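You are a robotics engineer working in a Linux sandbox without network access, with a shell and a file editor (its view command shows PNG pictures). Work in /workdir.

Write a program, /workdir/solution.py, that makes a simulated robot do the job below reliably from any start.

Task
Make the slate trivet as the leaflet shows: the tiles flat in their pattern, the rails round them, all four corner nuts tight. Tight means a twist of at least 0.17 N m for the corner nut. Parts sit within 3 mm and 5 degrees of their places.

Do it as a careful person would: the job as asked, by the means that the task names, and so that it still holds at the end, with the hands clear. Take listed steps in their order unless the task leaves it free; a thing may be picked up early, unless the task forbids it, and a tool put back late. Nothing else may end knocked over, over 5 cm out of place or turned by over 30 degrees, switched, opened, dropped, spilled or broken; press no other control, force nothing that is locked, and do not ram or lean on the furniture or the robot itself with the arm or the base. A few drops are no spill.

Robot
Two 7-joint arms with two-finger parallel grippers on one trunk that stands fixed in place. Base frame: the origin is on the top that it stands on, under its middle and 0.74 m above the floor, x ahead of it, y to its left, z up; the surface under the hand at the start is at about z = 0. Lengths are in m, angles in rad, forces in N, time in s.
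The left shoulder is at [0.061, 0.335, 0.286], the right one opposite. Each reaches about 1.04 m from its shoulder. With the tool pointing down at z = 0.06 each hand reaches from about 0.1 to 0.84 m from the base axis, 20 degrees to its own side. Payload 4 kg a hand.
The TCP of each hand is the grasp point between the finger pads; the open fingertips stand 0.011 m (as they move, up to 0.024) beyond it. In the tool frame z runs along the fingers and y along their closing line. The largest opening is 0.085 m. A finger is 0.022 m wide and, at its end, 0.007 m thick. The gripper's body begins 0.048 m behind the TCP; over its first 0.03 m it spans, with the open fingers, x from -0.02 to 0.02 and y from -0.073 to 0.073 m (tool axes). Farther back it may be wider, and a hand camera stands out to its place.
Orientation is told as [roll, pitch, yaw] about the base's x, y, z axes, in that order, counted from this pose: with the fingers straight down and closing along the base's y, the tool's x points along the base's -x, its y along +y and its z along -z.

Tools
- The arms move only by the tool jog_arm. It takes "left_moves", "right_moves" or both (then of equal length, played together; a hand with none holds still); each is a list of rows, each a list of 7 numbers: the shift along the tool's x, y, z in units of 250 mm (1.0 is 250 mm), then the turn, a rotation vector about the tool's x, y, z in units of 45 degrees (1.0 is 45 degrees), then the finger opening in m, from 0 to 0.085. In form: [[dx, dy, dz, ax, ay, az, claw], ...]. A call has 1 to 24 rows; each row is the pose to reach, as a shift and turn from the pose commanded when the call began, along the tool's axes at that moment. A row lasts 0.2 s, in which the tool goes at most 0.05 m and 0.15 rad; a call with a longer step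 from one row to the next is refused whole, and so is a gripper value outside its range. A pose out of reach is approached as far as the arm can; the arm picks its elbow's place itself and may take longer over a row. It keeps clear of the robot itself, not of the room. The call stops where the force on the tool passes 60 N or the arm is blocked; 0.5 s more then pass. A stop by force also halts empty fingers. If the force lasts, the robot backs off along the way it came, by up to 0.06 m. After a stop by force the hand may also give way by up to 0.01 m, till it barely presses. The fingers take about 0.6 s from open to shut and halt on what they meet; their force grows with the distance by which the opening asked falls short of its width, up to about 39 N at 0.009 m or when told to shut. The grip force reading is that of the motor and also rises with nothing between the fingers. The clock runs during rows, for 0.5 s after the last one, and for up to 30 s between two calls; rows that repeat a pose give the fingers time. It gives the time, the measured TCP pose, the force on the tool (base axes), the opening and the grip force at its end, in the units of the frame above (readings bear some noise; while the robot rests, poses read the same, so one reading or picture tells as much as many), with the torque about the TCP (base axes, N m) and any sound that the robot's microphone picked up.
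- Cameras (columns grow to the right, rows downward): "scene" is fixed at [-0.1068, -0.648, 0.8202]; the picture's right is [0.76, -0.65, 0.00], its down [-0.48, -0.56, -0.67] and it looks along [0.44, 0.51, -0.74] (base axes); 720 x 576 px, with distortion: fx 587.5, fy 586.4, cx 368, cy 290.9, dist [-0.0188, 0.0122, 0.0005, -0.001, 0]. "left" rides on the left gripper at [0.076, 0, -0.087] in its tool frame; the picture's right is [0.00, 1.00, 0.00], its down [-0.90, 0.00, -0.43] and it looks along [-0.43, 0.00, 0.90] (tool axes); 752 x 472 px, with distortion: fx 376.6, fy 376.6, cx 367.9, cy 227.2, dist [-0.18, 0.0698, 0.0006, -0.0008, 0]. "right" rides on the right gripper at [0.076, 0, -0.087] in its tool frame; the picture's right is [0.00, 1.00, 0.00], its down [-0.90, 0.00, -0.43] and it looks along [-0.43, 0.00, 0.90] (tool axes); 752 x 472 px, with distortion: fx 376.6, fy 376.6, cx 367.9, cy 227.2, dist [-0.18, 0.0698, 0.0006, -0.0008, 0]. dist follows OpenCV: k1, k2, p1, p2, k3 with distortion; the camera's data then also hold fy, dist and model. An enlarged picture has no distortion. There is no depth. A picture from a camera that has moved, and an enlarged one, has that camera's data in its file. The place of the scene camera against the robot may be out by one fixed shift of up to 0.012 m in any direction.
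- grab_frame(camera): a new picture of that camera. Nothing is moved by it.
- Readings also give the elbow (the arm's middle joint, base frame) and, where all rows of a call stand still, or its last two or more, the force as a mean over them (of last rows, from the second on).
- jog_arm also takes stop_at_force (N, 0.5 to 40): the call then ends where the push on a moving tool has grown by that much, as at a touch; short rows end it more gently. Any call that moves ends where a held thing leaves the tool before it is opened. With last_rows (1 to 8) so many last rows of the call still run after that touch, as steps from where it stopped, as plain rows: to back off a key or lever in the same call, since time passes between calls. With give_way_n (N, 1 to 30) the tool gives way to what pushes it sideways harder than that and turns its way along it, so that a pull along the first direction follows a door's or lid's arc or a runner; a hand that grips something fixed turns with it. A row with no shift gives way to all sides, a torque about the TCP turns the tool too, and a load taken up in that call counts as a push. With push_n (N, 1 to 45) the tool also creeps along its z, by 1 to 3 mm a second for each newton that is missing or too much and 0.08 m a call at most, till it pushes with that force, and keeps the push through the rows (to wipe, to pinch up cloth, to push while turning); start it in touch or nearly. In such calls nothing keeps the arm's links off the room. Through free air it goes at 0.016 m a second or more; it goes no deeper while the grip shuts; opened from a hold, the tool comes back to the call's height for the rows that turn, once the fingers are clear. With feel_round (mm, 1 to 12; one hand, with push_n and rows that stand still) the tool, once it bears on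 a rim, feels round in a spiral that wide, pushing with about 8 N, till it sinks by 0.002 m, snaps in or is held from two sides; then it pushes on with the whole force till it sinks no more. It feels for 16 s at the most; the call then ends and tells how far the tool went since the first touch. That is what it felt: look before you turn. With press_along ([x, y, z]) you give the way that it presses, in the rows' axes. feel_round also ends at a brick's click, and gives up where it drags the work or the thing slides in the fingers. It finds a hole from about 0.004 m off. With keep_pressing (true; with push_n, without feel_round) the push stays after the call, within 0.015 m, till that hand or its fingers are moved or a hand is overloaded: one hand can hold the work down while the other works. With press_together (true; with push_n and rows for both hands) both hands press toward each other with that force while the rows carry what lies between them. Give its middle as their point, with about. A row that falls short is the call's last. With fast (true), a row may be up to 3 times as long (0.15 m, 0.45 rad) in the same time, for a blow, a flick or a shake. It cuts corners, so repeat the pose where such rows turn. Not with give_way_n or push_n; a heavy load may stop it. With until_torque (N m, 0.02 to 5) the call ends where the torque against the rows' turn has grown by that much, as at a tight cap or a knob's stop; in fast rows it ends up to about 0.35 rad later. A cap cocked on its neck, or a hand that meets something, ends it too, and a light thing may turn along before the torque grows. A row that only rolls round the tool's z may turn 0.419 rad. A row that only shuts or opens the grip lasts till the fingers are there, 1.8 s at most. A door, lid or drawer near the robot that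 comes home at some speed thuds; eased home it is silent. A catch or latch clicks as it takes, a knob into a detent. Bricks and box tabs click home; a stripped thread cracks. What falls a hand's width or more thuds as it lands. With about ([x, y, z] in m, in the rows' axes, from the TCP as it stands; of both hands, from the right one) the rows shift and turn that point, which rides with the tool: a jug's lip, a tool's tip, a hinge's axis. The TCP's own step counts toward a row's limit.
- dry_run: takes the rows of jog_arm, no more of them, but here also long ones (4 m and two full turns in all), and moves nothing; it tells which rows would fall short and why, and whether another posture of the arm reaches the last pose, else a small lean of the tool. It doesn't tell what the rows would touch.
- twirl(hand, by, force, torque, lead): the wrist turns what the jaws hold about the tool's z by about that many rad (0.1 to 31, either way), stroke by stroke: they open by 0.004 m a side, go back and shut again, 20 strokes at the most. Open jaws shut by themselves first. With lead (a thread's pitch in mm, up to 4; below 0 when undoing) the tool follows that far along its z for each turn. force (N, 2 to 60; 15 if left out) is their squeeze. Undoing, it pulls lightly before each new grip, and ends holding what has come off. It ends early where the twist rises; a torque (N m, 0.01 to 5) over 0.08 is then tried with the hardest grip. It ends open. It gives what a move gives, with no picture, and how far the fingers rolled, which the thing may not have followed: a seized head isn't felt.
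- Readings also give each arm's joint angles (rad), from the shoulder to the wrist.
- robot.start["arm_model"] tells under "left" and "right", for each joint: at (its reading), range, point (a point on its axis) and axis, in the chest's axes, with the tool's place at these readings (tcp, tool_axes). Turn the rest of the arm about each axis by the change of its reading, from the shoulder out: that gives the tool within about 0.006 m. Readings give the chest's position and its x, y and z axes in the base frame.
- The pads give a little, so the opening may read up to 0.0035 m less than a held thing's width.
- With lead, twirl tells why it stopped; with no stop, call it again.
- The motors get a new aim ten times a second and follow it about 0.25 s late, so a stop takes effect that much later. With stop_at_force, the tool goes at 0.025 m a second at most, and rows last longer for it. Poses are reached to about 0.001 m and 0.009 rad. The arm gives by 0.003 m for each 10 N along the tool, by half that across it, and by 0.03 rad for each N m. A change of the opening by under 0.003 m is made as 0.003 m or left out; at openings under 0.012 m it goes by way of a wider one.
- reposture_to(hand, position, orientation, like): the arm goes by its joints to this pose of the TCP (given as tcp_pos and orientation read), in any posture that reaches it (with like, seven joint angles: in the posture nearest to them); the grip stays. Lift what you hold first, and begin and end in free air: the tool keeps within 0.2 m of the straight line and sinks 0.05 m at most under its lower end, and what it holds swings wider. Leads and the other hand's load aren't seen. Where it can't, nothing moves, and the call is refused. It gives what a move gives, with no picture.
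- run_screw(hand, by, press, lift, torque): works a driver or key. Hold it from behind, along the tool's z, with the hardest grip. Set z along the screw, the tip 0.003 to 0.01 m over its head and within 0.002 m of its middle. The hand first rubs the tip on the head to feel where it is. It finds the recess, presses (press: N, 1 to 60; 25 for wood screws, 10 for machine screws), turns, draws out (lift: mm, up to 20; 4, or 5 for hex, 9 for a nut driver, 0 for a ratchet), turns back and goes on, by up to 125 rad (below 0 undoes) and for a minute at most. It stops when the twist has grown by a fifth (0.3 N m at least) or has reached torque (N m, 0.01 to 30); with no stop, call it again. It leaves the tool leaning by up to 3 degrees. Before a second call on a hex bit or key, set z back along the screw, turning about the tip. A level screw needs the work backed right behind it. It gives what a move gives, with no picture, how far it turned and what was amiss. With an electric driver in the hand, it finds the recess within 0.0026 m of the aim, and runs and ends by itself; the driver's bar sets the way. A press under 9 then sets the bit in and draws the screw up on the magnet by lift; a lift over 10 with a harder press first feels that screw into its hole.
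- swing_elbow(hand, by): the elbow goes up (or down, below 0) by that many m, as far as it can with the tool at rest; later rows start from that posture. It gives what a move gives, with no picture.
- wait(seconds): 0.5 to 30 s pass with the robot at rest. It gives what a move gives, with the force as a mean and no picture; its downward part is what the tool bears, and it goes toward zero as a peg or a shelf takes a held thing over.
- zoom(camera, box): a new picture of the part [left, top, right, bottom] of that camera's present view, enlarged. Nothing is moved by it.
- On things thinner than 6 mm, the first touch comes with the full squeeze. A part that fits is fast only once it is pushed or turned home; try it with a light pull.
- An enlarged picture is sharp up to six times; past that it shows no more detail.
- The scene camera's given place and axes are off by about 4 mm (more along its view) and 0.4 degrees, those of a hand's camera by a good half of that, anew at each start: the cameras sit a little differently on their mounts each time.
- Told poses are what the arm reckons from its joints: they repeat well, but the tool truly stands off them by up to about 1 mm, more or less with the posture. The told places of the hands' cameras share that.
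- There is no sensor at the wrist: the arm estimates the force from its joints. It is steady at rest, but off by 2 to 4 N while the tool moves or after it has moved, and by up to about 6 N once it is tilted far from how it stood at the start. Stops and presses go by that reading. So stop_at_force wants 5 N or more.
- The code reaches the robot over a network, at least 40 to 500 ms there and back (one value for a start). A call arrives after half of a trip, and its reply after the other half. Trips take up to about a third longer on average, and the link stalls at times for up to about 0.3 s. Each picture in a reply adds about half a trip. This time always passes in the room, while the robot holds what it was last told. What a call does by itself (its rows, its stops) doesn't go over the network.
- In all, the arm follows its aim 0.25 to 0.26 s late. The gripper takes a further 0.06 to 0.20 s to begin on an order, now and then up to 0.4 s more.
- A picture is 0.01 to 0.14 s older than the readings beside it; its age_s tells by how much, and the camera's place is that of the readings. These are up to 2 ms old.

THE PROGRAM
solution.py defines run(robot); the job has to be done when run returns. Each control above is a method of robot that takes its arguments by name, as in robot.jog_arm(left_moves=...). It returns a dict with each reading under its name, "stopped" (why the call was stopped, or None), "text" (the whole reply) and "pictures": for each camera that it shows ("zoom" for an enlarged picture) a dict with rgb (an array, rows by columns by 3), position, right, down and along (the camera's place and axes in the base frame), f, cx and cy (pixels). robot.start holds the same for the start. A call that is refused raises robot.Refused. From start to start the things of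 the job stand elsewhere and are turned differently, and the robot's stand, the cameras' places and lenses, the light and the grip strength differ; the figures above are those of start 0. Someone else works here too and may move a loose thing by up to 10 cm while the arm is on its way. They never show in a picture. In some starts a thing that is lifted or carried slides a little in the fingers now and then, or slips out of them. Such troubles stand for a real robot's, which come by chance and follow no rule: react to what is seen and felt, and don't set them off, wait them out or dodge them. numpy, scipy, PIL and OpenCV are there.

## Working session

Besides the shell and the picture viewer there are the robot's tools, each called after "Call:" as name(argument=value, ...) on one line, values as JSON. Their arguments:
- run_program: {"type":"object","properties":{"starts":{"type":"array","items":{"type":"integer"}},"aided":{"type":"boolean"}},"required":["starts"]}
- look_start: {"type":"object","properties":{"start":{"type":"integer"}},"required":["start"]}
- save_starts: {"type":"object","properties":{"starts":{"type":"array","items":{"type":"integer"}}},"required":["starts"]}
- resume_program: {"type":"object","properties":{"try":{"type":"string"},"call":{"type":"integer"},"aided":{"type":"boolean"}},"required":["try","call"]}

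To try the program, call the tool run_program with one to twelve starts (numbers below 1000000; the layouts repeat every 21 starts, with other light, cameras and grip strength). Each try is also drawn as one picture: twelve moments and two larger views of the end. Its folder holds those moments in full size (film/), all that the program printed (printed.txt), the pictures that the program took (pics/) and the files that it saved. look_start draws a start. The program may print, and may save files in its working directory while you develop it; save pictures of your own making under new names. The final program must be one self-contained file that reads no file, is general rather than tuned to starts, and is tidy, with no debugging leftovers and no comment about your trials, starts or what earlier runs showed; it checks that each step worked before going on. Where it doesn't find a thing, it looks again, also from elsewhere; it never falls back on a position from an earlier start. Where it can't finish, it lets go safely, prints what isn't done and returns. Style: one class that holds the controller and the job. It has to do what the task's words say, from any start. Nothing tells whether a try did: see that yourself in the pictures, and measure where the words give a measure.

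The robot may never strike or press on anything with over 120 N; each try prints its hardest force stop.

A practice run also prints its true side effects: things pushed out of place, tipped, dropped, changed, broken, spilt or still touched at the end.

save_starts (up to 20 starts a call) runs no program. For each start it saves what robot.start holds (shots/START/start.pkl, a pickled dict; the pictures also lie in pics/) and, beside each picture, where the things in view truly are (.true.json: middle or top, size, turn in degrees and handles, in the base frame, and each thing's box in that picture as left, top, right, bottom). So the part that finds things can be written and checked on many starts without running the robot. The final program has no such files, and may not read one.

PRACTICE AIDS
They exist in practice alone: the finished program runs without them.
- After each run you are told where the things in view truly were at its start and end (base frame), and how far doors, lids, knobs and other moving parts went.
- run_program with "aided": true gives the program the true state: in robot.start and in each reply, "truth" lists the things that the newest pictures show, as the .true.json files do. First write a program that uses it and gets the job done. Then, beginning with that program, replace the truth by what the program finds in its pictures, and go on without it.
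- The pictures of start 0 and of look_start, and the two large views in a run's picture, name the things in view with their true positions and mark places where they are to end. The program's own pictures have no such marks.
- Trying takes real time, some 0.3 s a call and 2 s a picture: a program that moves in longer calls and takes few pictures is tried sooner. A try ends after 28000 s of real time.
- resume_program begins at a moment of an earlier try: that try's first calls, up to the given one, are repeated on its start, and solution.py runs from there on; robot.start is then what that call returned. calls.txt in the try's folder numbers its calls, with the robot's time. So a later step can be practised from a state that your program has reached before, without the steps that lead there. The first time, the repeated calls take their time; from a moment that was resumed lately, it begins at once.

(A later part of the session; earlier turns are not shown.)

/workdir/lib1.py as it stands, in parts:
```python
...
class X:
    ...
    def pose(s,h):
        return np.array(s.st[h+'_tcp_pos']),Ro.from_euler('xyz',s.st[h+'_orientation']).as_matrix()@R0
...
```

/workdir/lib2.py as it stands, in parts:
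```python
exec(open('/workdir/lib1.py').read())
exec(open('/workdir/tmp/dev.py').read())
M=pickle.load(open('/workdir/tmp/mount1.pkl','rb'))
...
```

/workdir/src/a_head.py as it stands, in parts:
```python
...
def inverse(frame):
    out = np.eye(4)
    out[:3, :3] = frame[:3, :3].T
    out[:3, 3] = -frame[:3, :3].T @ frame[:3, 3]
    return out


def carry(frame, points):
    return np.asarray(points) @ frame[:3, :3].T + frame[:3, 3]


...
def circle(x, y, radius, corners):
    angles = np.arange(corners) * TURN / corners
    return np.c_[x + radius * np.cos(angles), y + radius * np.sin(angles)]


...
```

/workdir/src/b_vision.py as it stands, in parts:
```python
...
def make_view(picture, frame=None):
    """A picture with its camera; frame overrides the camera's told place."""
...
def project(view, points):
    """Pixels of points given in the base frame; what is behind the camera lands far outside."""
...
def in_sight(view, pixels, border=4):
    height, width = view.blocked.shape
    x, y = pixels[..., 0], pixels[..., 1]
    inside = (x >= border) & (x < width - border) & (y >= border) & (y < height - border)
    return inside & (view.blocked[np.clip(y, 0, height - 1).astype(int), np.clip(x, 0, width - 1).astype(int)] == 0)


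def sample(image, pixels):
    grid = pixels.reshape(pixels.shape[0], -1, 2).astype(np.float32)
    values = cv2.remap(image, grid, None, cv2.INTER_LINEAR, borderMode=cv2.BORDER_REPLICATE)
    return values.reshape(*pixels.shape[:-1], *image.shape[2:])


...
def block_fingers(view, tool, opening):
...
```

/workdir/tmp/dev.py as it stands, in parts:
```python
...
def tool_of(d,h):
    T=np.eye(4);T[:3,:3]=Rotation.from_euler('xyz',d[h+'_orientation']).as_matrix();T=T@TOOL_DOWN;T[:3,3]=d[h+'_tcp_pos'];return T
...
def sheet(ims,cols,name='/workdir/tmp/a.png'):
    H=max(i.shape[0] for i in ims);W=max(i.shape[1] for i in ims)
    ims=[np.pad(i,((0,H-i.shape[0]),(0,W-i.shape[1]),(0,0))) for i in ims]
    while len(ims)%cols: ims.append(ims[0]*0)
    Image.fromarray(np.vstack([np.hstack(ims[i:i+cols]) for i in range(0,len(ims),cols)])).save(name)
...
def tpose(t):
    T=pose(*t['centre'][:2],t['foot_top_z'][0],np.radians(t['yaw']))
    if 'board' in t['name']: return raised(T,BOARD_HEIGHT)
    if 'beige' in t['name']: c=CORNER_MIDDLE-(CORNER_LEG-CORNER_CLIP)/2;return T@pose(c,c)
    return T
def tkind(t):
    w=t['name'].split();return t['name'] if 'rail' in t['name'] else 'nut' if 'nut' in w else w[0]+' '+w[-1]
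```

View /workdir/tmp/a.png

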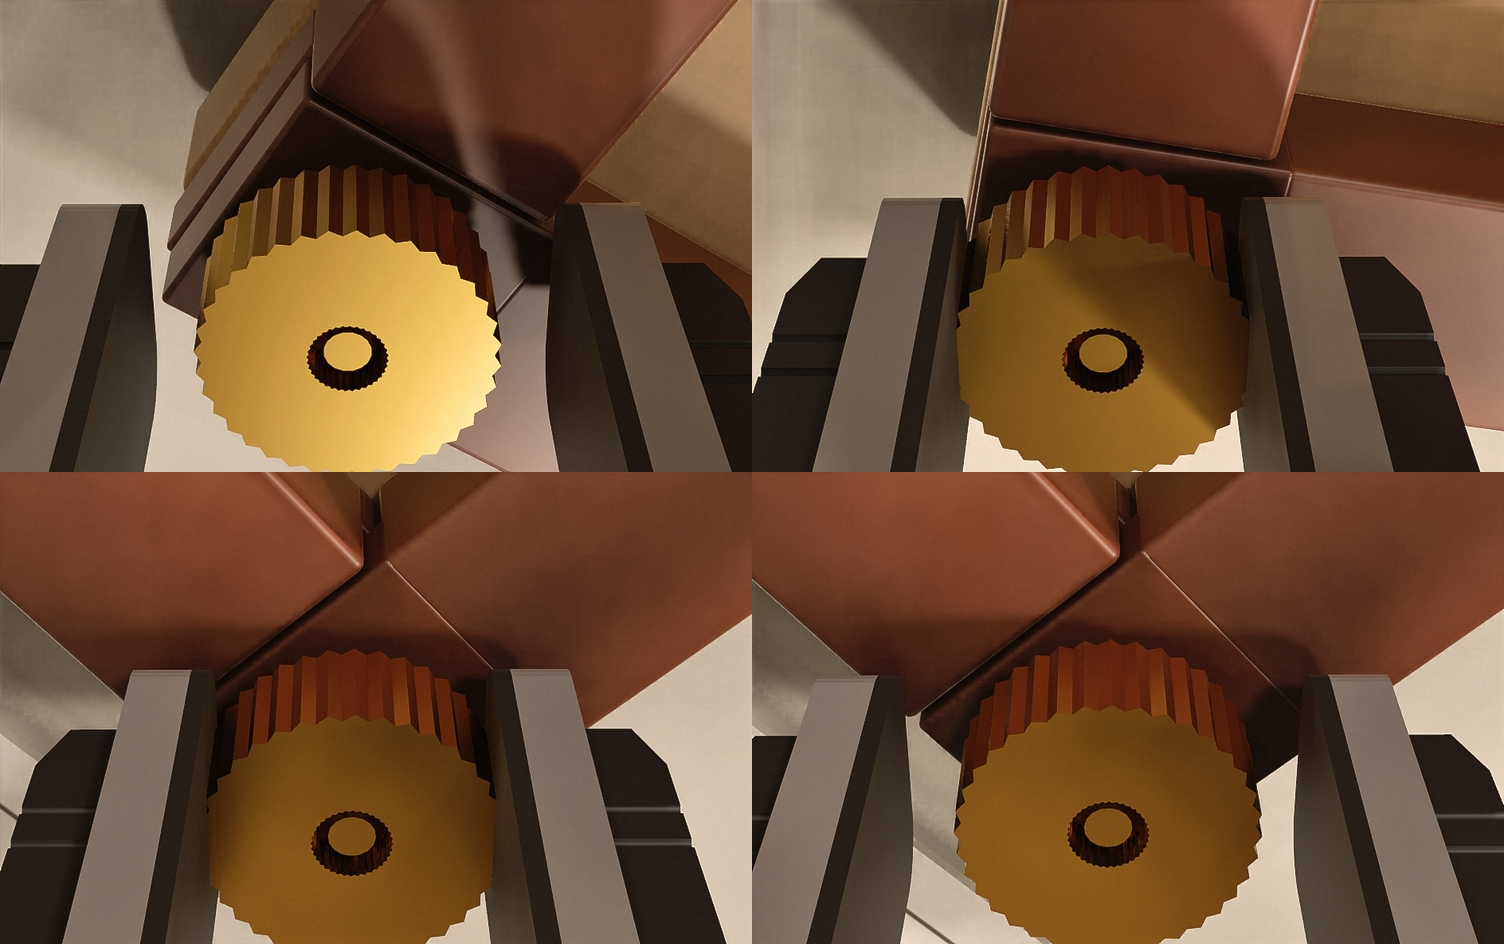

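Call:
resume_program(try="runs/010_start1", call=59)

```text
start 1: the program ran to its end; ended at 364 s after 64 calls; force stops 0; side effects: none; picture: runs/013_start1/film.png
truly, at the start (base frame, m): trivet board middle [0.445, -0.001, 0.025], turned -93.0 degrees; long rail middle [0.132, -0.043, 0.008], turned 107.0 degrees; short rail middle [0.458, 0.197, 0.008], turned 4.0 degrees; long rail middle [0.251, -0.008, 0.008], turned -103.0 degrees; short rail middle [0.44, -0.193, 0.008], turned 2.0 degrees; orange square tile middle [0.566, 0.316, 0.006], turned 34.0 degrees; orange square tile middle [0.574, -0.269, 0.006], turned 38.0 degrees; green square tile middle [0.208, -0.466, 0.006], turned 180.0 degrees; green square tile middle [0.68, 0.398, 0.006], turned -173.0 degrees; beige corner tile middle [0.391, 0.307, 0.006], turned -93.0 degrees; beige corner tile middle [0.408, -0.263, 0.006], turned -100.0 degrees; beige corner tile middle [0.528, -0.388, 0.006], turned 157.0 degrees; beige corner tile middle [0.271, 0.343, 0.006], turned -114.0 degrees; black end tile middle [0.171, -0.318, 0.006], turned -11.0 degrees; grey end tile middle [0.206, 0.229, 0.006], turned -155.0 degrees; grey end tile middle [0.459, 0.511, 0.006], turned -56.0 degrees
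truly, at the end (base frame, m): trivet board middle [0.445, -0.001, 0.025], turned -93.0 degrees; long rail middle [0.132, -0.043, 0.008], turned 107.0 degrees; short rail middle [0.45, 0.124, 0.028], turned -2.0 degrees; long rail middle [0.527, -0.004, 0.028], turned -93.0 degrees; short rail middle [0.44, -0.193, 0.008], turned 2.0 degrees; orange square tile middle [0.566, 0.316, 0.006], turned 34.0 degrees; orange square tile middle [0.574, -0.269, 0.006], turned 38.0 degrees; green square tile middle [0.208, -0.466, 0.006], turned 180.0 degrees; green square tile middle [0.68, 0.398, 0.006], turned -173.0 degrees; beige corner tile middle [0.391, 0.307, 0.006], turned -93.0 degrees; beige corner tile middle [0.408, -0.263, 0.006], turned -100.0 degrees; beige corner tile middle [0.528, -0.388, 0.006], turned 157.0 degrees; beige corner tile middle [0.271, 0.343, 0.006], turned -114.0 degrees; black end tile middle [0.171, -0.318, 0.006], turned -11.0 degrees; grey end tile middle [0.206, 0.229, 0.006], turned -155.0 degrees; grey end tile middle [0.459, 0.511, 0.006], turned -56.0 degrees
roll 0.05 2.103 [-0.32, 0.17, 0.0] [-0.2, 1.6, 1.6] 0.0355 0.1 []
roll -0.05 2.15 [-0.32, 0.2, -0.02] [0.5, 1.4, 1.3] 0.0355 0.1 []
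roll 0.05 2.103 [-0.39, 0.15, 0.09] [-0.2, 1.9, 1.2] 0.0355 0.0 []
roll 0 2.107 [-0.39, 0.05, 0.24] [0.2, 1.4, 1.0] 0.0237 21.5 []
roll 0.06 2.049 [-0.41, 0.1, 0.32] [0.2, 1.9, 1.1] 0.024 21.7 []
roll 0.06 1.99 [-0.32, 0.17, 0.09] [-0.2, 0.9, 1.0] 0.0243 21.8 []
roll 0.06 1.93 [-0.32, 0.08, 0.07] [-0.3, 1.8, 1.2] 0.0243 21.7 []
roll 0.06 1.864 [-0.47, 0.08, 0.22] [0.0, 3.1, -0.1] 0.0248 21.8 []
roll 0.06 1.803 [-0.38, 0.17, 0.1] [0.2, 2.5, 0.2] 0.0248 21.8 []
roll 0.06 1.744 [-0.41, 0.14, -0.11] [2.3, -0.7, 0.0] 0.0248 21.7 []
roll 0.06 1.684 [-0.43, 0.64, -0.02] [2.4, 5.2, 1.8] 0.0248 22.0 []
roll 0.06 1.62 [-0.49, 0.26, -0.21] [0.8, 2.3, -1.2] 0.0248 21.2 []
roll 0.06 1.561 [-0.31, 0.2, -0.15] [0.8, 2.1, -0.9] 0.0243 22.2 []
roll 0.06 1.503 [-0.46, 0.0, -0.13] [-0.2, -0.3, -1.2] 0.024 21.8 []
roll 0.06 1.44 [-0.57, 0.05, -0.24] [-0.5, 3.5, -0.5] 0.0237 22.0 []
roll 0.06 1.386 [-0.45, 0.11, 0.0] [-0.5, 1.5, -0.1] 0.0232 22.0 []
roll 0.06 1.325 [-0.31, -0.14, 0.02] [-0.9, 1.3, -0.6] 0.0232 21.8 []
roll 0.06 1.264 [-0.12, 0.04, 0.08] [-0.7, -1.5, -0.6] 0.0237 21.5 []
roll -0.06 1.321 [-0.07, 0.01, -0.12] [-1.3, 2.1, 1.7] 0.0232 21.5 []
roll -0.06 1.375 [-0.21, 0.12, -0.16] [0.4, -0.9, 0.3] 0.0232 21.8 []
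roll -0.06 1.444 [-0.2, 0.28, -0.23] [0.7, 0.5, 0.2] 0.0232 21.7 []
roll -0.06 1.499 [-0.27, 0.17, -0.03] [1.1, 1.7, -0.2] 0.0232 21.9 []
roll -0.06 1.557 [-0.5, 0.29, -0.03] [0.0, 2.9, 1.2] 0.0232 21.3 []
roll -0.06 1.62 [-0.36, -0.02, 0.06] [0.0, 2.0, 0.5] 0.0232 21.6 []
roll -0.06 1.685 [-0.48, 0.23, 0.01] [0.5, 1.7, 0.7] 0.0232 22.5 []
roll -0.06 1.738 [-0.35, 0.0, -0.06] [-1.2, 1.3, 1.4] 0.0232 21.8 []
roll -0.06 1.801 [-0.37, 0.18, -0.05] [0.1, 1.8, 1.5] 0.0232 21.8 []
roll -0.06 1.859 [-0.46, 0.02, -0.1] [-0.3, 2.7, 0.3] 0.0232 21.8 []
roll -0.06 1.92 [-0.48, 0.05, 0.01] [-0.1, 2.8, 0.3] 0.0232 21.3 []
roll -0.06 1.984 [-0.32, 0.05, 0.01] [2.8, 2.2, 0.5] 0.0232 21.6 []
roll 0 1.984 [-0.3, 0.16, 0.08] [0.5, 1.3, 0.7] 0.0355 0.0 []
    ['fingers rolled: 3.002', 'strokes: 3']
twirl t 363.8 [0.5337, 0.1208, 0.0632] [-0.5 -0.2  0.1] [   -9.9    10.1 -1074.9] F [1.5, 0.9, 0.0] T [-0.19, 0.26, 0.06] open 0.0355 0.1 q [0.14, 0.833, -0.476, 1.543, 0.457, 0.892, 1.285]
```

```bash
cd /workdir; python - <<'EOF'
exec(open('/workdir/tmp/dev.py').read())
ims=[]
for s in range(20):
    im=cv2.resize(np.array(Image.open(f'shots/{s}/pics/000_scene.png').convert('RGB')),(400,320),interpolation=cv2.INTER_AREA)
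    cv2.putText(im,str(s),(5,25),0,.9,(255,0,0),2);ims.append(im)
sheet(ims,5)
EOF
cat tmp/leaf2.py | head -60
```

```text
import sys;sys.path.insert(0,'tmp')
from geo import *
ref=np.array(Image.open('runs/003_start1/pics/001_zoom.png').convert('RGB'))
W,H=.43,.312;S=1000
src=np.float32([[113,126],[457,27],[615,350],[344,558]]);dst=np.float32([[0,0],[W*S,0],[W*S,H*S],[0,H*S]])
T=cv2.warpPerspective(ref,cv2.getPerspectiveTransform(src,dst),(int(W*S),int(H*S)),flags=cv2.INTER_AREA)
sift=cv2.SIFT_create(contrastThreshold=.02)
af=cv2.AffineFeature_create(sift,3)
k0,d0=af.detectAndCompute(cv2.cvtColor(T,cv2.COLOR_RGB2GRAY),None)
from scipy.optimize import least_squares
ims=[]
for s in list(range(20))+[21,22,26,28,36,39]:
    d=st(s);b=[t for t in truth(s) if t['name']=='trivet board'][0]
    p=d['pictures']['scene']
    g=cv2.resize(cv2.cvtColor(p['rgb'],cv2.COLOR_RGB2GRAY),None,fx=2,fy=2,interpolation=cv2.INTER_CUBIC)
    k,de=sift.detectAndCompute(g,None)
    m=[a for a,c in cv2.BFMatcher().knnMatch(de,d0,k=2) if a.distance<250]
    A=np.float32([k0[a.trainIdx].pt for a in m]);B=(np.float32([k[a.queryIdx].pt for a in m])-.5)/2
    Hm,inl=cv2.findHomography(A,B,cv2.RANSAC,2.5,maxIters=20000)
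    inl=inl.ravel()>0;A=A[inl]/S;B=B[inl]
    def pts(x,A):
        u=np.array([np.cos(x[2]),np.sin(x[2]),0]);v=np.array([-u[1],u[0],0]);up=v*np.sin(x[3])+[0,0,np.cos(x[3])]
        return np.array([x[0],x[1],.003])+np.outer(A[:,0]-W/2,u)+np.outer(H-A[:,1],up)
    a=np.radians(b['yaw']);u=np.array([np.cos(a),np.sin(a)]);v=np.array([-u[1],u[0]]);c=np.array(b['centre'][:2])
    r=least_squares(lambda x:(proj(p,pts(x,A))-B).ravel(),[*(c+.13*v),a,.55],loss='soft_l1')
    x=r.x;print(s,b['centre'][:2],b['yaw'],inl.sum(),'leaf in board',round((x[:2]-c)@u,3),round((x[:2]-c)@v,3),round(np.degrees(x[2]-a),1),'tilt',round(np.degrees(x[3]),1),'base',x[:2],round(np.degrees(x[2]),1),round(r.cost,1))
    gx,gy=np.meshgrid(np.linspace(.12,W,310),np.linspace(.2,H,112))
    px=proj(p,pts(x,np.c_[gx.ravel(),gy.ravel()])).astype(np.float32).reshape(112,310,2)
    im=cv2.remap(p['rgb'],px,None,cv2.INTER_CUBIC);cv2.putText(im,str(s),(2,14),0,.5,(0,0,255),2);ims.append(im)
while len(ims)%4: ims.append(ims[0]*0)
Image.fromarray(np.vstack([np.hstack(ims[i:i+4]) for i in range(0,len(ims),4)])).save('tmp/a.png')
```

View /workdir/tmp/a.png

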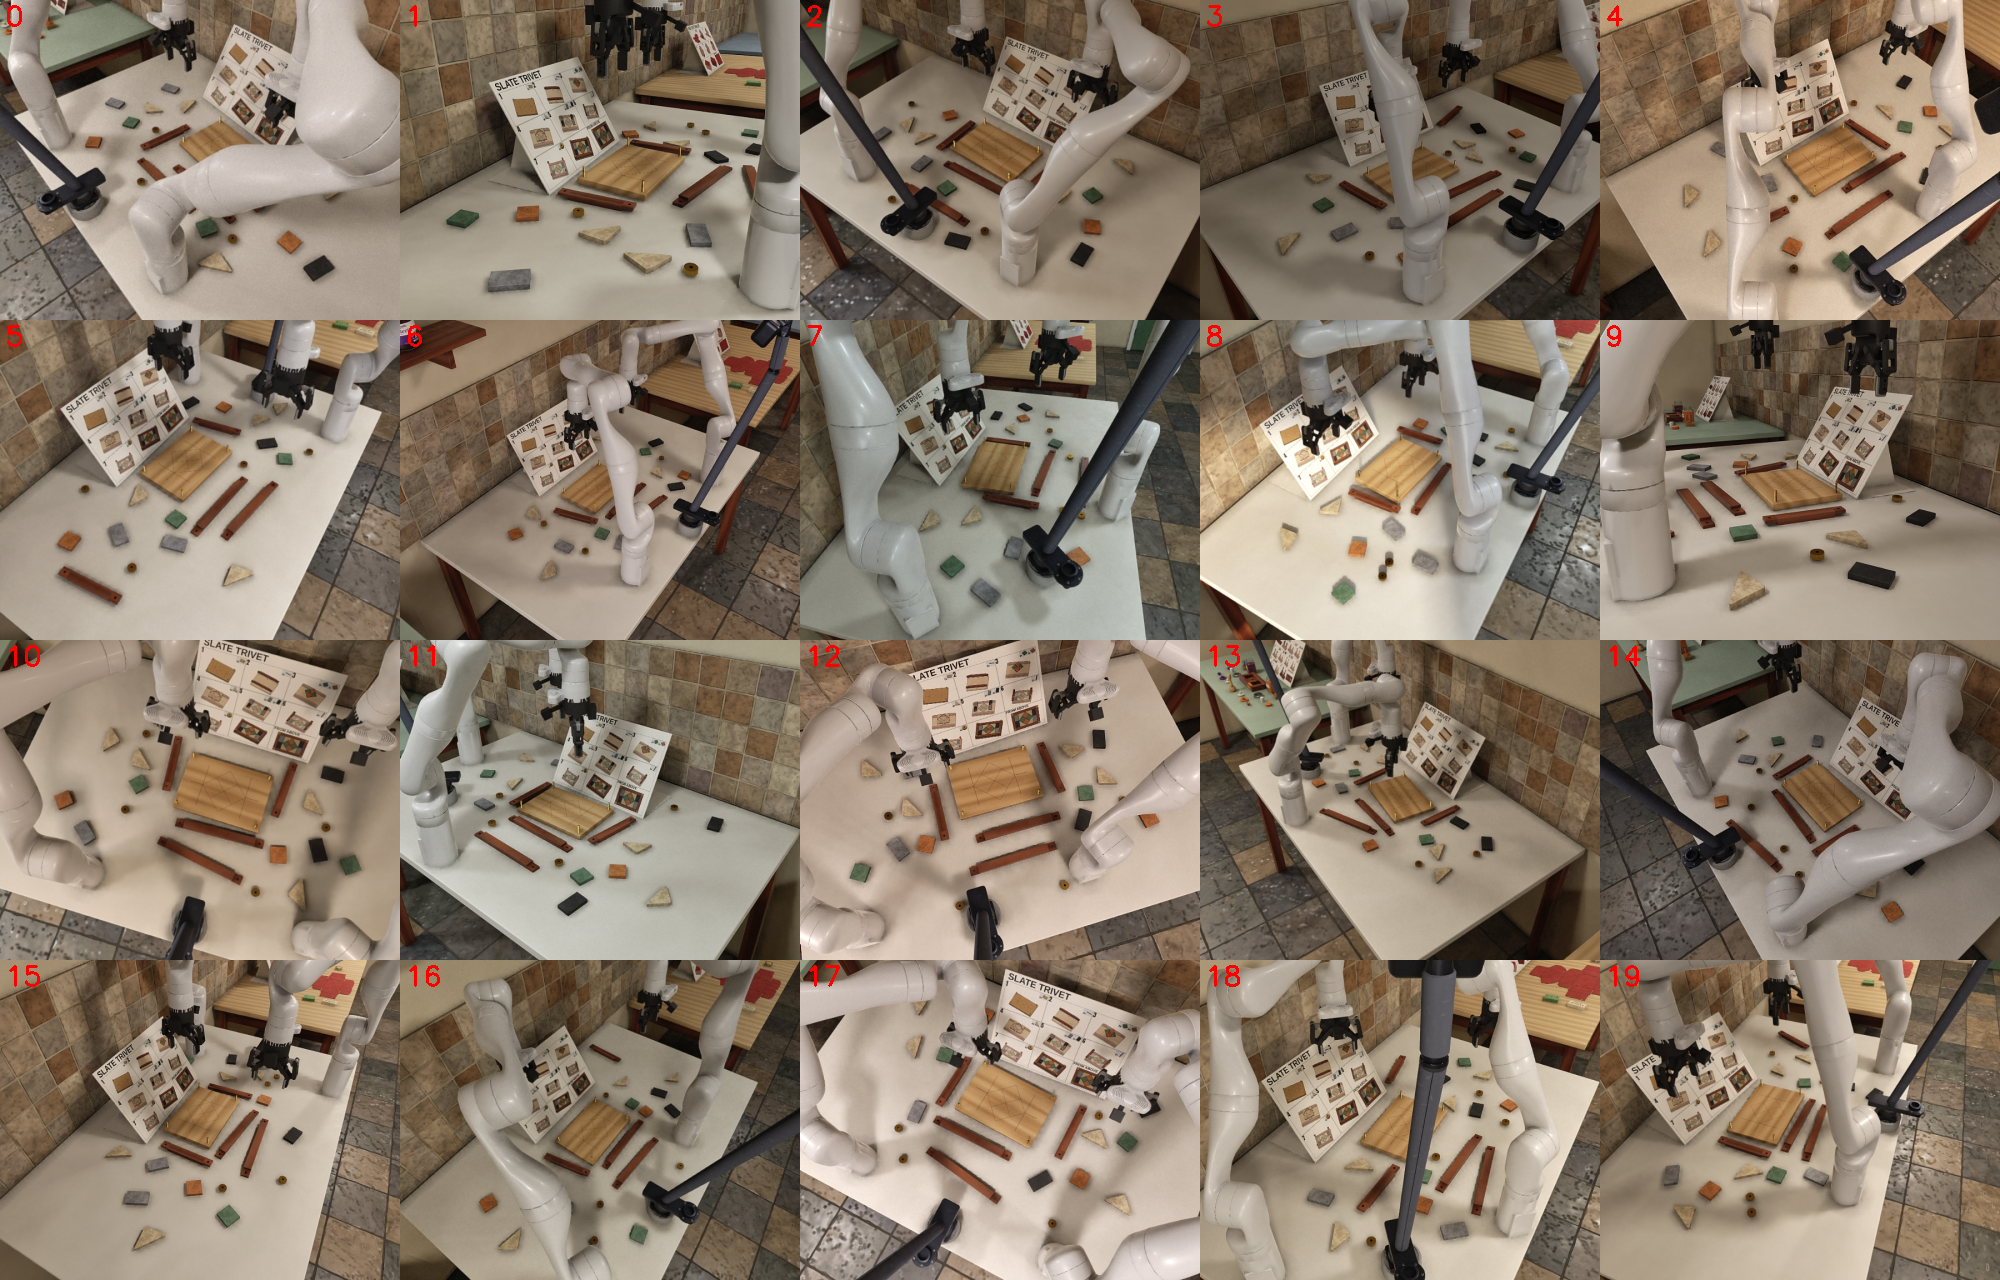

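```bash
cd /workdir; sed -i 's/^    x=r.x;print/    x=r.x;LF[s]=x;print/; s/^ims=\[\]/ims=[];LF={}/' tmp/leaf2.py; echo "import pickle;pickle.dump(LF,open('tmp/leaf.pkl','wb'))" >> tmp/leaf2.py; python tmp/leaf2.py | cut -c1-150; cat >> tmp/dev.py <<'EOF'
def start(s): return pickle.load(open(f'/workdir/shots/{s}/start.pkl','rb'))
def truth(s):
    out={}
    for c in ('scene','left','right'):
        j=json.load(open(f'/workdir/shots/{s}/pics/000_{c}.true.json'));j=j if isinstance(j,list) else j['things']
        for t in j: out[(t['name'],*t['centre'])]=t
    return list(out.values())
EOF
python - <<'EOF'
exec(open('/workdir/tmp/dev.py').read())
LF=pickle.load(open('tmp/leaf.pkl','rb'));ims=[]
for s in range(20):
    v=make_view(start(s)['pictures']['scene']);x=LF[s];L=pose(x[0],x[1],0,x[2])
    gx,gy=np.meshgrid(np.arange(-.8,.8,.004),np.arange(.45,-.75,-.004));P=carry(L,np.dstack([gx,gy,gx*0]))
    px=project(v,P);im=sample(v.rgb,px)*in_sight(v,px)[...,None];im=im.astype(np.uint8).copy()
    for y in (0,.1,.2,.3): cv2.line(im,(0,int((.45-y)/.004)),(400,int((.45-y)/.004)),(0,255,255),1)
    T=truth(s);Q=carry(inverse(L),[t['centre'] for t in T]+[[0,0,0],[.06,.335,0],[.06,-.335,0]])
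    for i,q in enumerate(Q): cv2.circle(im,(int((q[0]+.8)/.004),int((.45-q[1])/.004)),3 if i<len(T) else 12,(255,0,0),1)
    C=np.array([t['centre'] for t in T])[:,:2];d=np.linalg.norm(C[:,None]-[[.06,.335],[.06,-.335]],axis=2)
    print(s,len(T),'max v',Q[:len(T)][np.argmax(Q[:len(T),1])].round(2),'u',Q[:len(T),0].min().round(2),Q[:len(T),0].max().round(2),'far',d.min(1).max().round(2),'near',d.min().round(2),'mast',np.linalg.norm(C,axis=1).min().round(2),'x',C[:,0].min(),C[:,0].max(),'y',C[:,1].min(),C[:,1].max())
    cv2.putText(im,str(s),(5,25),0,.9,(255,0,0),2);ims.append(im)
sheet(ims,5)
EOF
```

```text
0 [0.457, -0.118] -92.0 177 leaf in board -0.105 0.133 -1.2 tilt 30.0 base [ 0.5935 -0.0177] -93.2 217.9
1 [0.445, -0.001] -93.0 430 leaf in board -0.022 0.133 4.3 tilt 30.6 base [0.5791 0.0137] -88.7 650.9
2 [0.403, 0.01] -93.0 305 leaf in board -0.003 0.152 -0.4 tilt 30.3 base [0.5546 0.0054] -93.4 419.2
3 [0.437, 0.022] -90.0 81 leaf in board 0.097 0.184 0.1 tilt 33.4 base [ 0.6208 -0.0751] -89.9 262.0
4 [0.419, -0.197] -92.0 265 leaf in board -0.019 0.118 3.2 tilt 27.5 base [ 0.5373 -0.1816] -88.8 377.5
5 [0.49, -0.049] 174.0 301 leaf in board -0.013 0.136 6.2 tilt 26.9 base [ 0.4888 -0.1859] 180.2 268.5
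6 [0.447, 0.022] -91.0 195 leaf in board 0.009 0.156 0.8 tilt 27.3 base [0.603  0.0098] -90.2 191.5
7 [0.449, -0.117] -45.0 190 leaf in board 0.083 0.165 -6.3 tilt 30.0 base [ 0.6245 -0.0589] -51.3 85.3
8 [0.438, 0.098] -95.0 190 leaf in board -0.086 0.151 5.7 tilt 26.4 base [0.596  0.1708] -89.3 306.1
9 [0.455, 0.008] -91.0 309 leaf in board -0.069 0.129 -1.5 tilt 32.0 base [0.5854 0.0751] -92.5 240.3
10 [0.412, 0.011] -92.0 395 leaf in board 0.019 0.182 -1.0 tilt 26.3 base [ 0.593  -0.0138] -93.0 535.0
11 [0.436, -0.131] -42.0 346 leaf in board 0.022 0.126 -3.3 tilt 32.0 base [ 0.5366 -0.0522] -45.3 339.5
12 [0.402, -0.14] -89.0 447 leaf in board 0.033 0.155 3.8 tilt 25.5 base [ 0.5578 -0.1702] -85.2 423.4
13 [0.454, -0.126] -53.0 161 leaf in board -0.068 0.158 5.8 tilt 29.0 base [0.5386 0.0235] -47.2 189.9
14 [0.43, 0.011] -88.0 271 leaf in board 0.094 0.155 3.6 tilt 28.5 base [ 0.5887 -0.0777] -84.4 396.6
15 [0.444, -0.088] 180.0 371 leaf in board -0.02 0.126 3.8 tilt 27.8 base [ 0.4639 -0.2142] 183.8 405.7
16 [0.388, -0.141] -91.0 168 leaf in board 0.006 0.155 1.4 tilt 27.8 base [ 0.5425 -0.1494] -89.6 219.1
17 [0.427, 0.008] -93.0 452 leaf in board 0.065 0.154 5.8 tilt 26.3 base [ 0.5773 -0.065 ] -87.2 850.0
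18 [0.496, -0.135] -41.0 453 leaf in board -0.072 0.171 -2.3 tilt 27.2 base [0.5537 0.0413] -43.3 490.6
19 [0.421, 0.105] -90.0 288 leaf in board -0.037 0.164 -9.0 tilt 25.8 base [0.5852 0.1417] -99.0 368.2
21 [0.457, -0.118] -92.0 16 leaf in board -0.111 0.127 5.8 tilt 39.5 base [ 0.588  -0.0114] -86.2 662.4
22 [0.445, -0.001] -93.0 362 leaf in board -0.015 0.139 3.6 tilt 29.5 base [0.5842 0.0063] -89.4 392.3
26 [0.49, -0.049] 175.0 342 leaf in board -0.009 0.134 5.7 tilt 25.7 base [ 0.4877 -0.1831] 180.7 298.5
28 [0.449, -0.117] -45.0 31 leaf in board 0.063 0.151 -3.4 tilt 32.0 base [ 0.6001 -0.0549] -48.4 350.6
36 [0.444, -0.088] 180.0 416 leaf in board -0.006 0.135 3.1 tilt 27.2 base [ 0.4497 -0.2228] 183.1 534.9
39 [0.496, -0.135] -41.0 370 leaf in board -0.055 0.161 -4.9 tilt 28.1 base [0.5601 0.0232] -45.9 784.5
0 16 max v [0.41 0.02 0.01] u -0.38 0.57 far 0.54 near 0.11 mast 0.24 x 0.147 0.593 y -0.571 0.376
1 16 max v [-0.38  0.11  0.01] u -0.5 0.47 far 0.62 near 0.11 mast 0.14 x 0.132 0.68 y -0.466 0.511
2 16 max v [0.39 0.07 0.01] u -0.39 0.45 far 0.55 near 0.19 mast 0.1 x 0.029 0.603 y -0.426 0.419
3 16 max v [0.31 0.02 0.01] u -0.58 0.4 far 0.58 near 0.1 mast 0.18 x 0.135 0.642 y -0.479 0.502
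4 16 max v [-0.26  0.16  0.01] u -0.5 0.48 far 0.68 near 0.13 mast 0.1 x 0.095 0.694 y -0.663 0.313
5 16 max v [-0.44 -0.02  0.01] u -0.51 0.45 far 0.99 near 0.23 mast 0.11 x 0.038 0.999 y -0.168 0.309
6 16 max v [0.3  0.06 0.01] u -0.49 0.35 far 0.6 near 0.12 mast 0.2 x 0.162 0.659 y -0.339 0.5
7 16 max v [-0.39 -0.06  0.01] u -0.55 0.43 far 0.74 near 0.15 mast 0.1 x -0.023 0.785 y -0.563 0.209
8 16 max v [-0.38 -0.    0.01] u -0.45 0.51 far 0.57 near 0.13 mast 0.18 x 0.136 0.588 y -0.342 0.613
9 16 max v [-0.29  0.01  0.01] u -0.41 0.55 far 0.55 near 0.15 mast 0.19 x 0.094 0.605 y -0.47 0.498
10 16 max v [-0.29  0.01  0.01] u -0.48 0.41 far 0.56 near 0.12 mast 0.19 x 0.17 0.614 y -0.412 0.487
11 16 max v [-0.29  0.13  0.01] u -0.45 0.45 far 0.87 near 0.17 mast 0.16 x 0.138 0.929 y -0.568 0.317
12 16 max v [-0.41  0.05  0.01] u -0.53 0.38 far 0.52 near 0.17 mast 0.19 x 0.141 0.569 y -0.582 0.329
13 16 max v [ 0.32 -0.05  0.01] u -0.47 0.52 far 0.67 near 0.11 mast 0.1 x 0.065 0.721 y -0.541 0.277
14 16 max v [-0.34  0.05  0.01] u -0.61 0.37 far 0.55 near 0.13 mast 0.11 x 0.095 0.603 y -0.47 0.51
15 16 max v [0.32 0.09 0.01] u -0.49 0.35 far 0.94 near 0.09 mast 0.1 x 0.102 0.943 y -0.324 0.25
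16 16 max v [0.42 0.08 0.01] u -0.52 0.46 far 0.61 near 0.13 mast 0.12 x 0.02 0.624 y -0.616 0.371
17 16 max v [-0.28  0.13  0.01] u -0.53 0.36 far 0.64 near 0.23 mast 0.16 x 0.16 0.693 y -0.443 0.465
18 16 max v [0.36 0.03 0.01] u -0.39 0.54 far 0.79 near 0.16 mast 0.18 x 0.067 0.834 y -0.528 0.174
19 16 max v [0.54 0.01 0.01] u -0.41 0.54 far 0.54 near 0.1 mast 0.24 x 0.16 0.589 y -0.393 0.575
```

View /workdir/tmp/a.png

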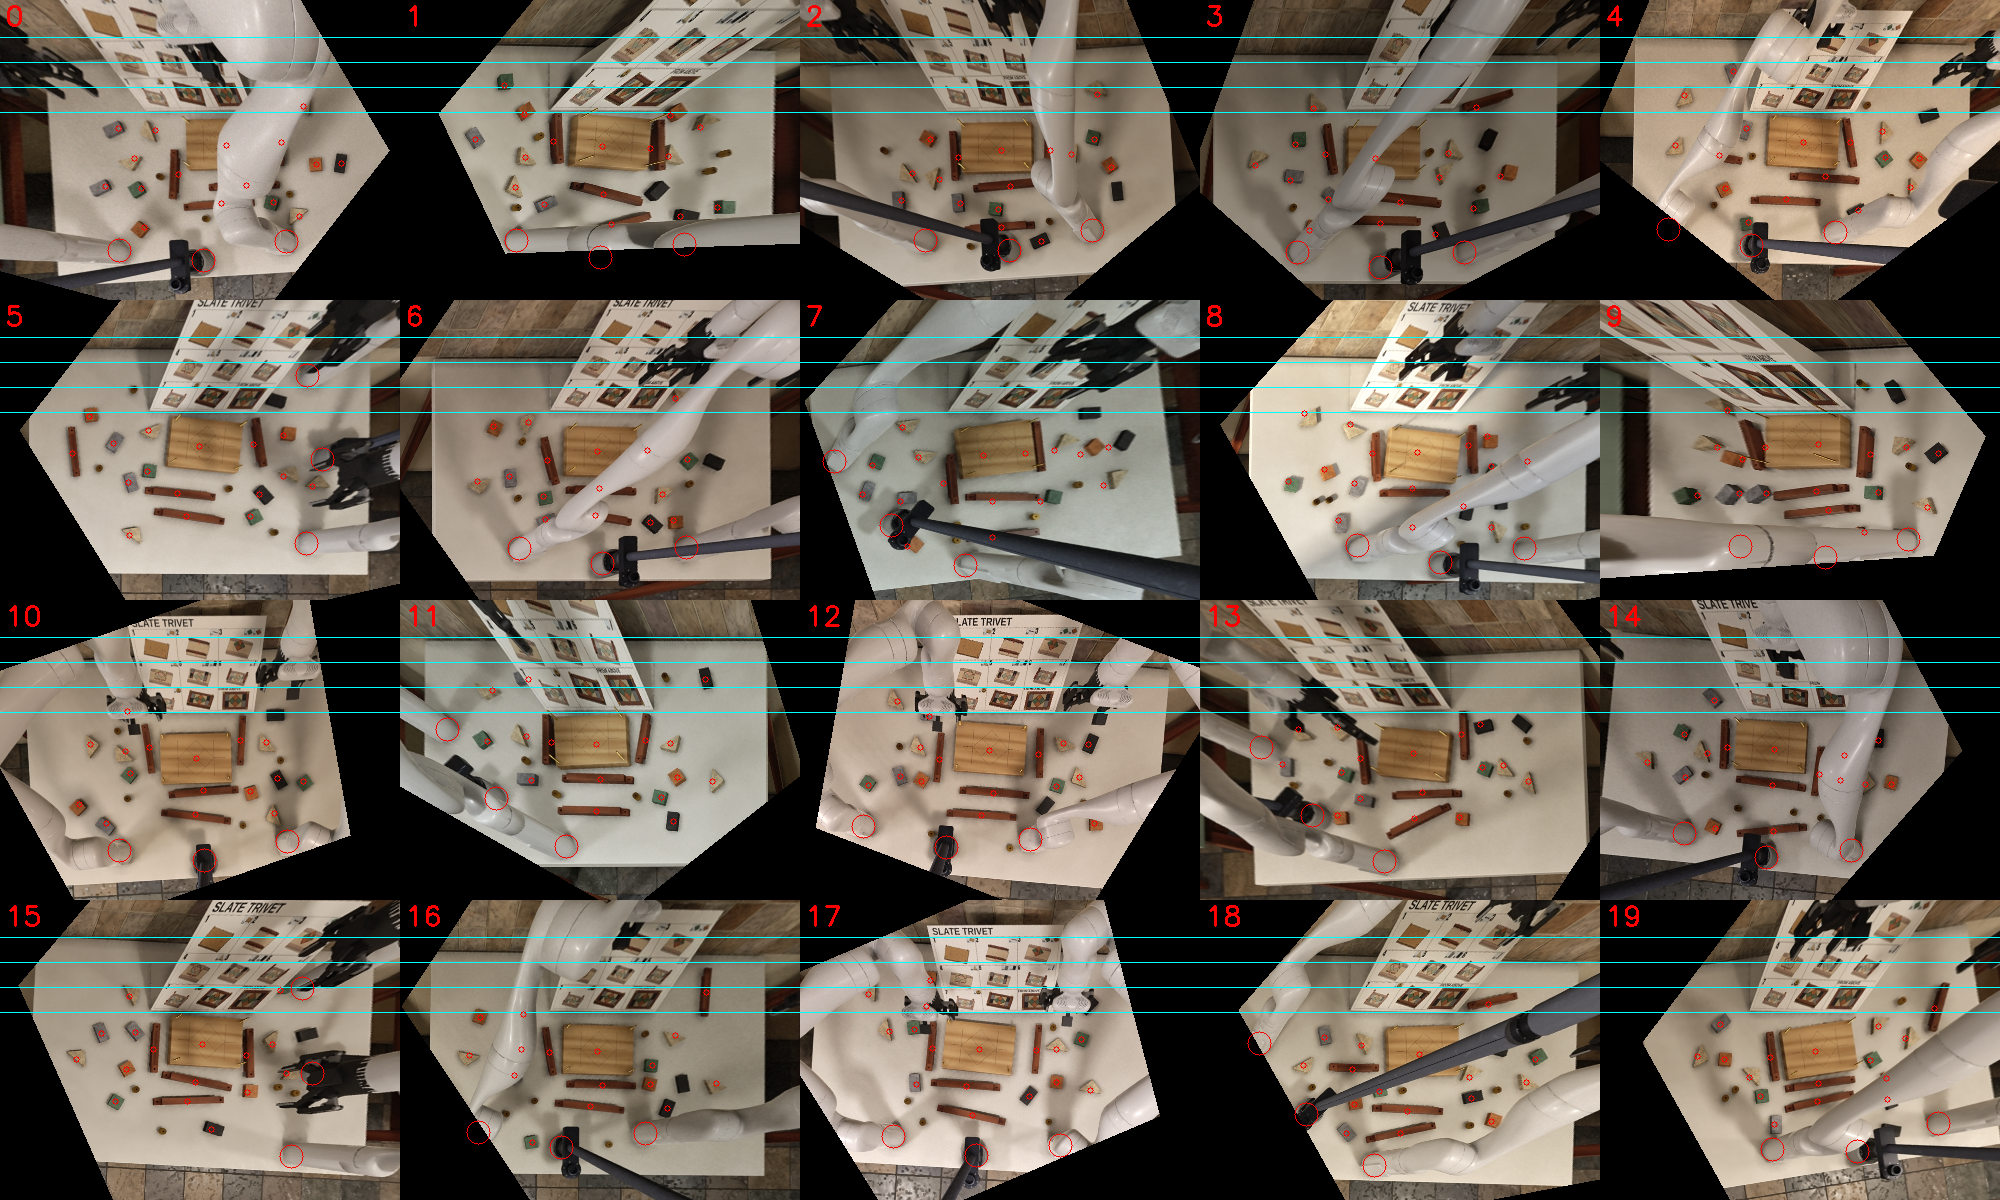

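```bash
cd /workdir; cat > tmp/col.py <<'EOF'
exec(open('/workdir/tmp/dev.py').read())
rows={};ims=[]
for s in list(range(20))+[21,22,26,28,36,39]:
    d=start(s)
    for h in HANDS:
        v=make_view(d['pictures'][h]);block_fingers(v,tool_of(d,h),d[h+'_opening'])
        for t in truth(s):
            k='board' if 'board' in t['name'] else tkind(t);m=BOARD if k=='board' else KINDS[k].shape
            T=tpose(t);r=fit(v,m,T,[.004,.004,0,0,0,.02])
            if r.share<.6 or r.seen<12: continue
            sol=m.solids[-1];c=sol.outline.mean(0);P=np.vstack([c+(sol.outline-c)*f for f in(0,.2,.4,.6)]);px=project(v,carry(r.frame,np.c_[P,np.full(len(P),sol.top)]))
            ok=in_sight(v,px)
            if ok.sum()<8: continue
            col=np.median(sample(v.rgb,px[ok][None])[0],0)
            size=np.abs(sol.outline).max()
            ring=project(v,carry(r.frame,np.c_[circle(0,0,size+.04,40),np.full(40,-r.frame[2,3])]));ring=ring[in_sight(v,ring)]
            if len(ring)<10: continue
            tb=sample(v.rgb,ring[None])[0];lum=tb.sum(1);tb=np.median(tb[lum>=np.percentile(lum,50)],0)
            l=np.log(col+4)-np.log(tb+4);rows.setdefault(k,[]).append([s,l.mean(),l[0]-l[2],l[0]-l[1],*tb])
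im=np.full((700,1600,3),255,np.uint8)
C={'board':(200,150,0),'long rail':(120,0,0),'short rail':(120,0,0),'orange tile':(255,100,0),'green tile':(0,160,0),'beige tile':(255,0,255),'grey tile':(0,120,255),'black tile':(0,0,0)}
for k,r in rows.items():
    r=np.array(r);print(k,len(r),*[np.percentile(r[:,i],[0,5,50,95,100]).round(2) for i in(1,2,3)])
    for q in r:
        cv2.circle(im,(int(200+q[2]*400),int(100-q[1]*250)),4,C[k],-1);cv2.circle(im,(int(1000+q[2]*400),int(450-q[3]*400)),4,C[k],-1)
r=np.vstack(list(rows.values()));print(np.percentile(r[:,4:],[0,5,50,95,100],axis=0))
sheet([im],1)
EOF
python tmp/col.py; python - <<'EOF'
exec(open('/workdir/tmp/dev.py').read())
sheet([cv2.resize(start(s)['pictures'][h]['rgb'],(376,236),interpolation=cv2.INTER_AREA) for s in range(20) for h in ['left' if s%2 else 'right']],5,'tmp/b.png')
EOF
```

```text
board 44 [-0.7  -0.59 -0.39 -0.19 -0.1 ] [0.42 0.44 0.58 0.67 0.69] [0.16 0.17 0.22 0.26 0.28]
beige tile 74 [-0.46 -0.39 -0.25 -0.18 -0.08] [0.15 0.19 0.25 0.3  0.33] [0.05 0.06 0.08 0.1  0.12]
grey tile 19 [-0.63 -0.61 -0.5  -0.44 -0.4 ] [-0.08 -0.07 -0.06 -0.03 -0.02] [-0.02 -0.02 -0.    0.01  0.01]
long rail 16 [-1.26 -1.14 -0.82 -0.58 -0.57] [0.19 0.26 0.65 0.9  0.98] [0.22 0.29 0.42 0.55 0.61]
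orange tile 24 [-0.86 -0.84 -0.73 -0.58 -0.56] [0.7  0.71 0.93 1.03 1.03] [0.36 0.37 0.44 0.48 0.49]
black tile 9 [-1.64 -1.59 -1.36 -0.99 -0.99] [-0.03 -0.03  0.01  0.04  0.05] [-0.01 -0.    0.03  0.05  0.06]
short rail 24 [-1.4  -1.38 -1.11 -0.55 -0.1 ] [-0.14  0.29  0.84  0.97  0.98] [0.04 0.23 0.54 0.61 0.62]
green tile 19 [-0.95 -0.95 -0.79 -0.62 -0.57] [-0.09 -0.09 -0.07 -0.03 -0.02] [-0.27 -0.26 -0.24 -0.18 -0.12]
[[130.248  110.0659  67.6919]
 [146.1213 129.5574 112.648 ]
 [177.3691 162.9375 146.1055]
 [210.7107 198.5168 184.4902]
 [227.0527 209.0547 199.4375]]
```

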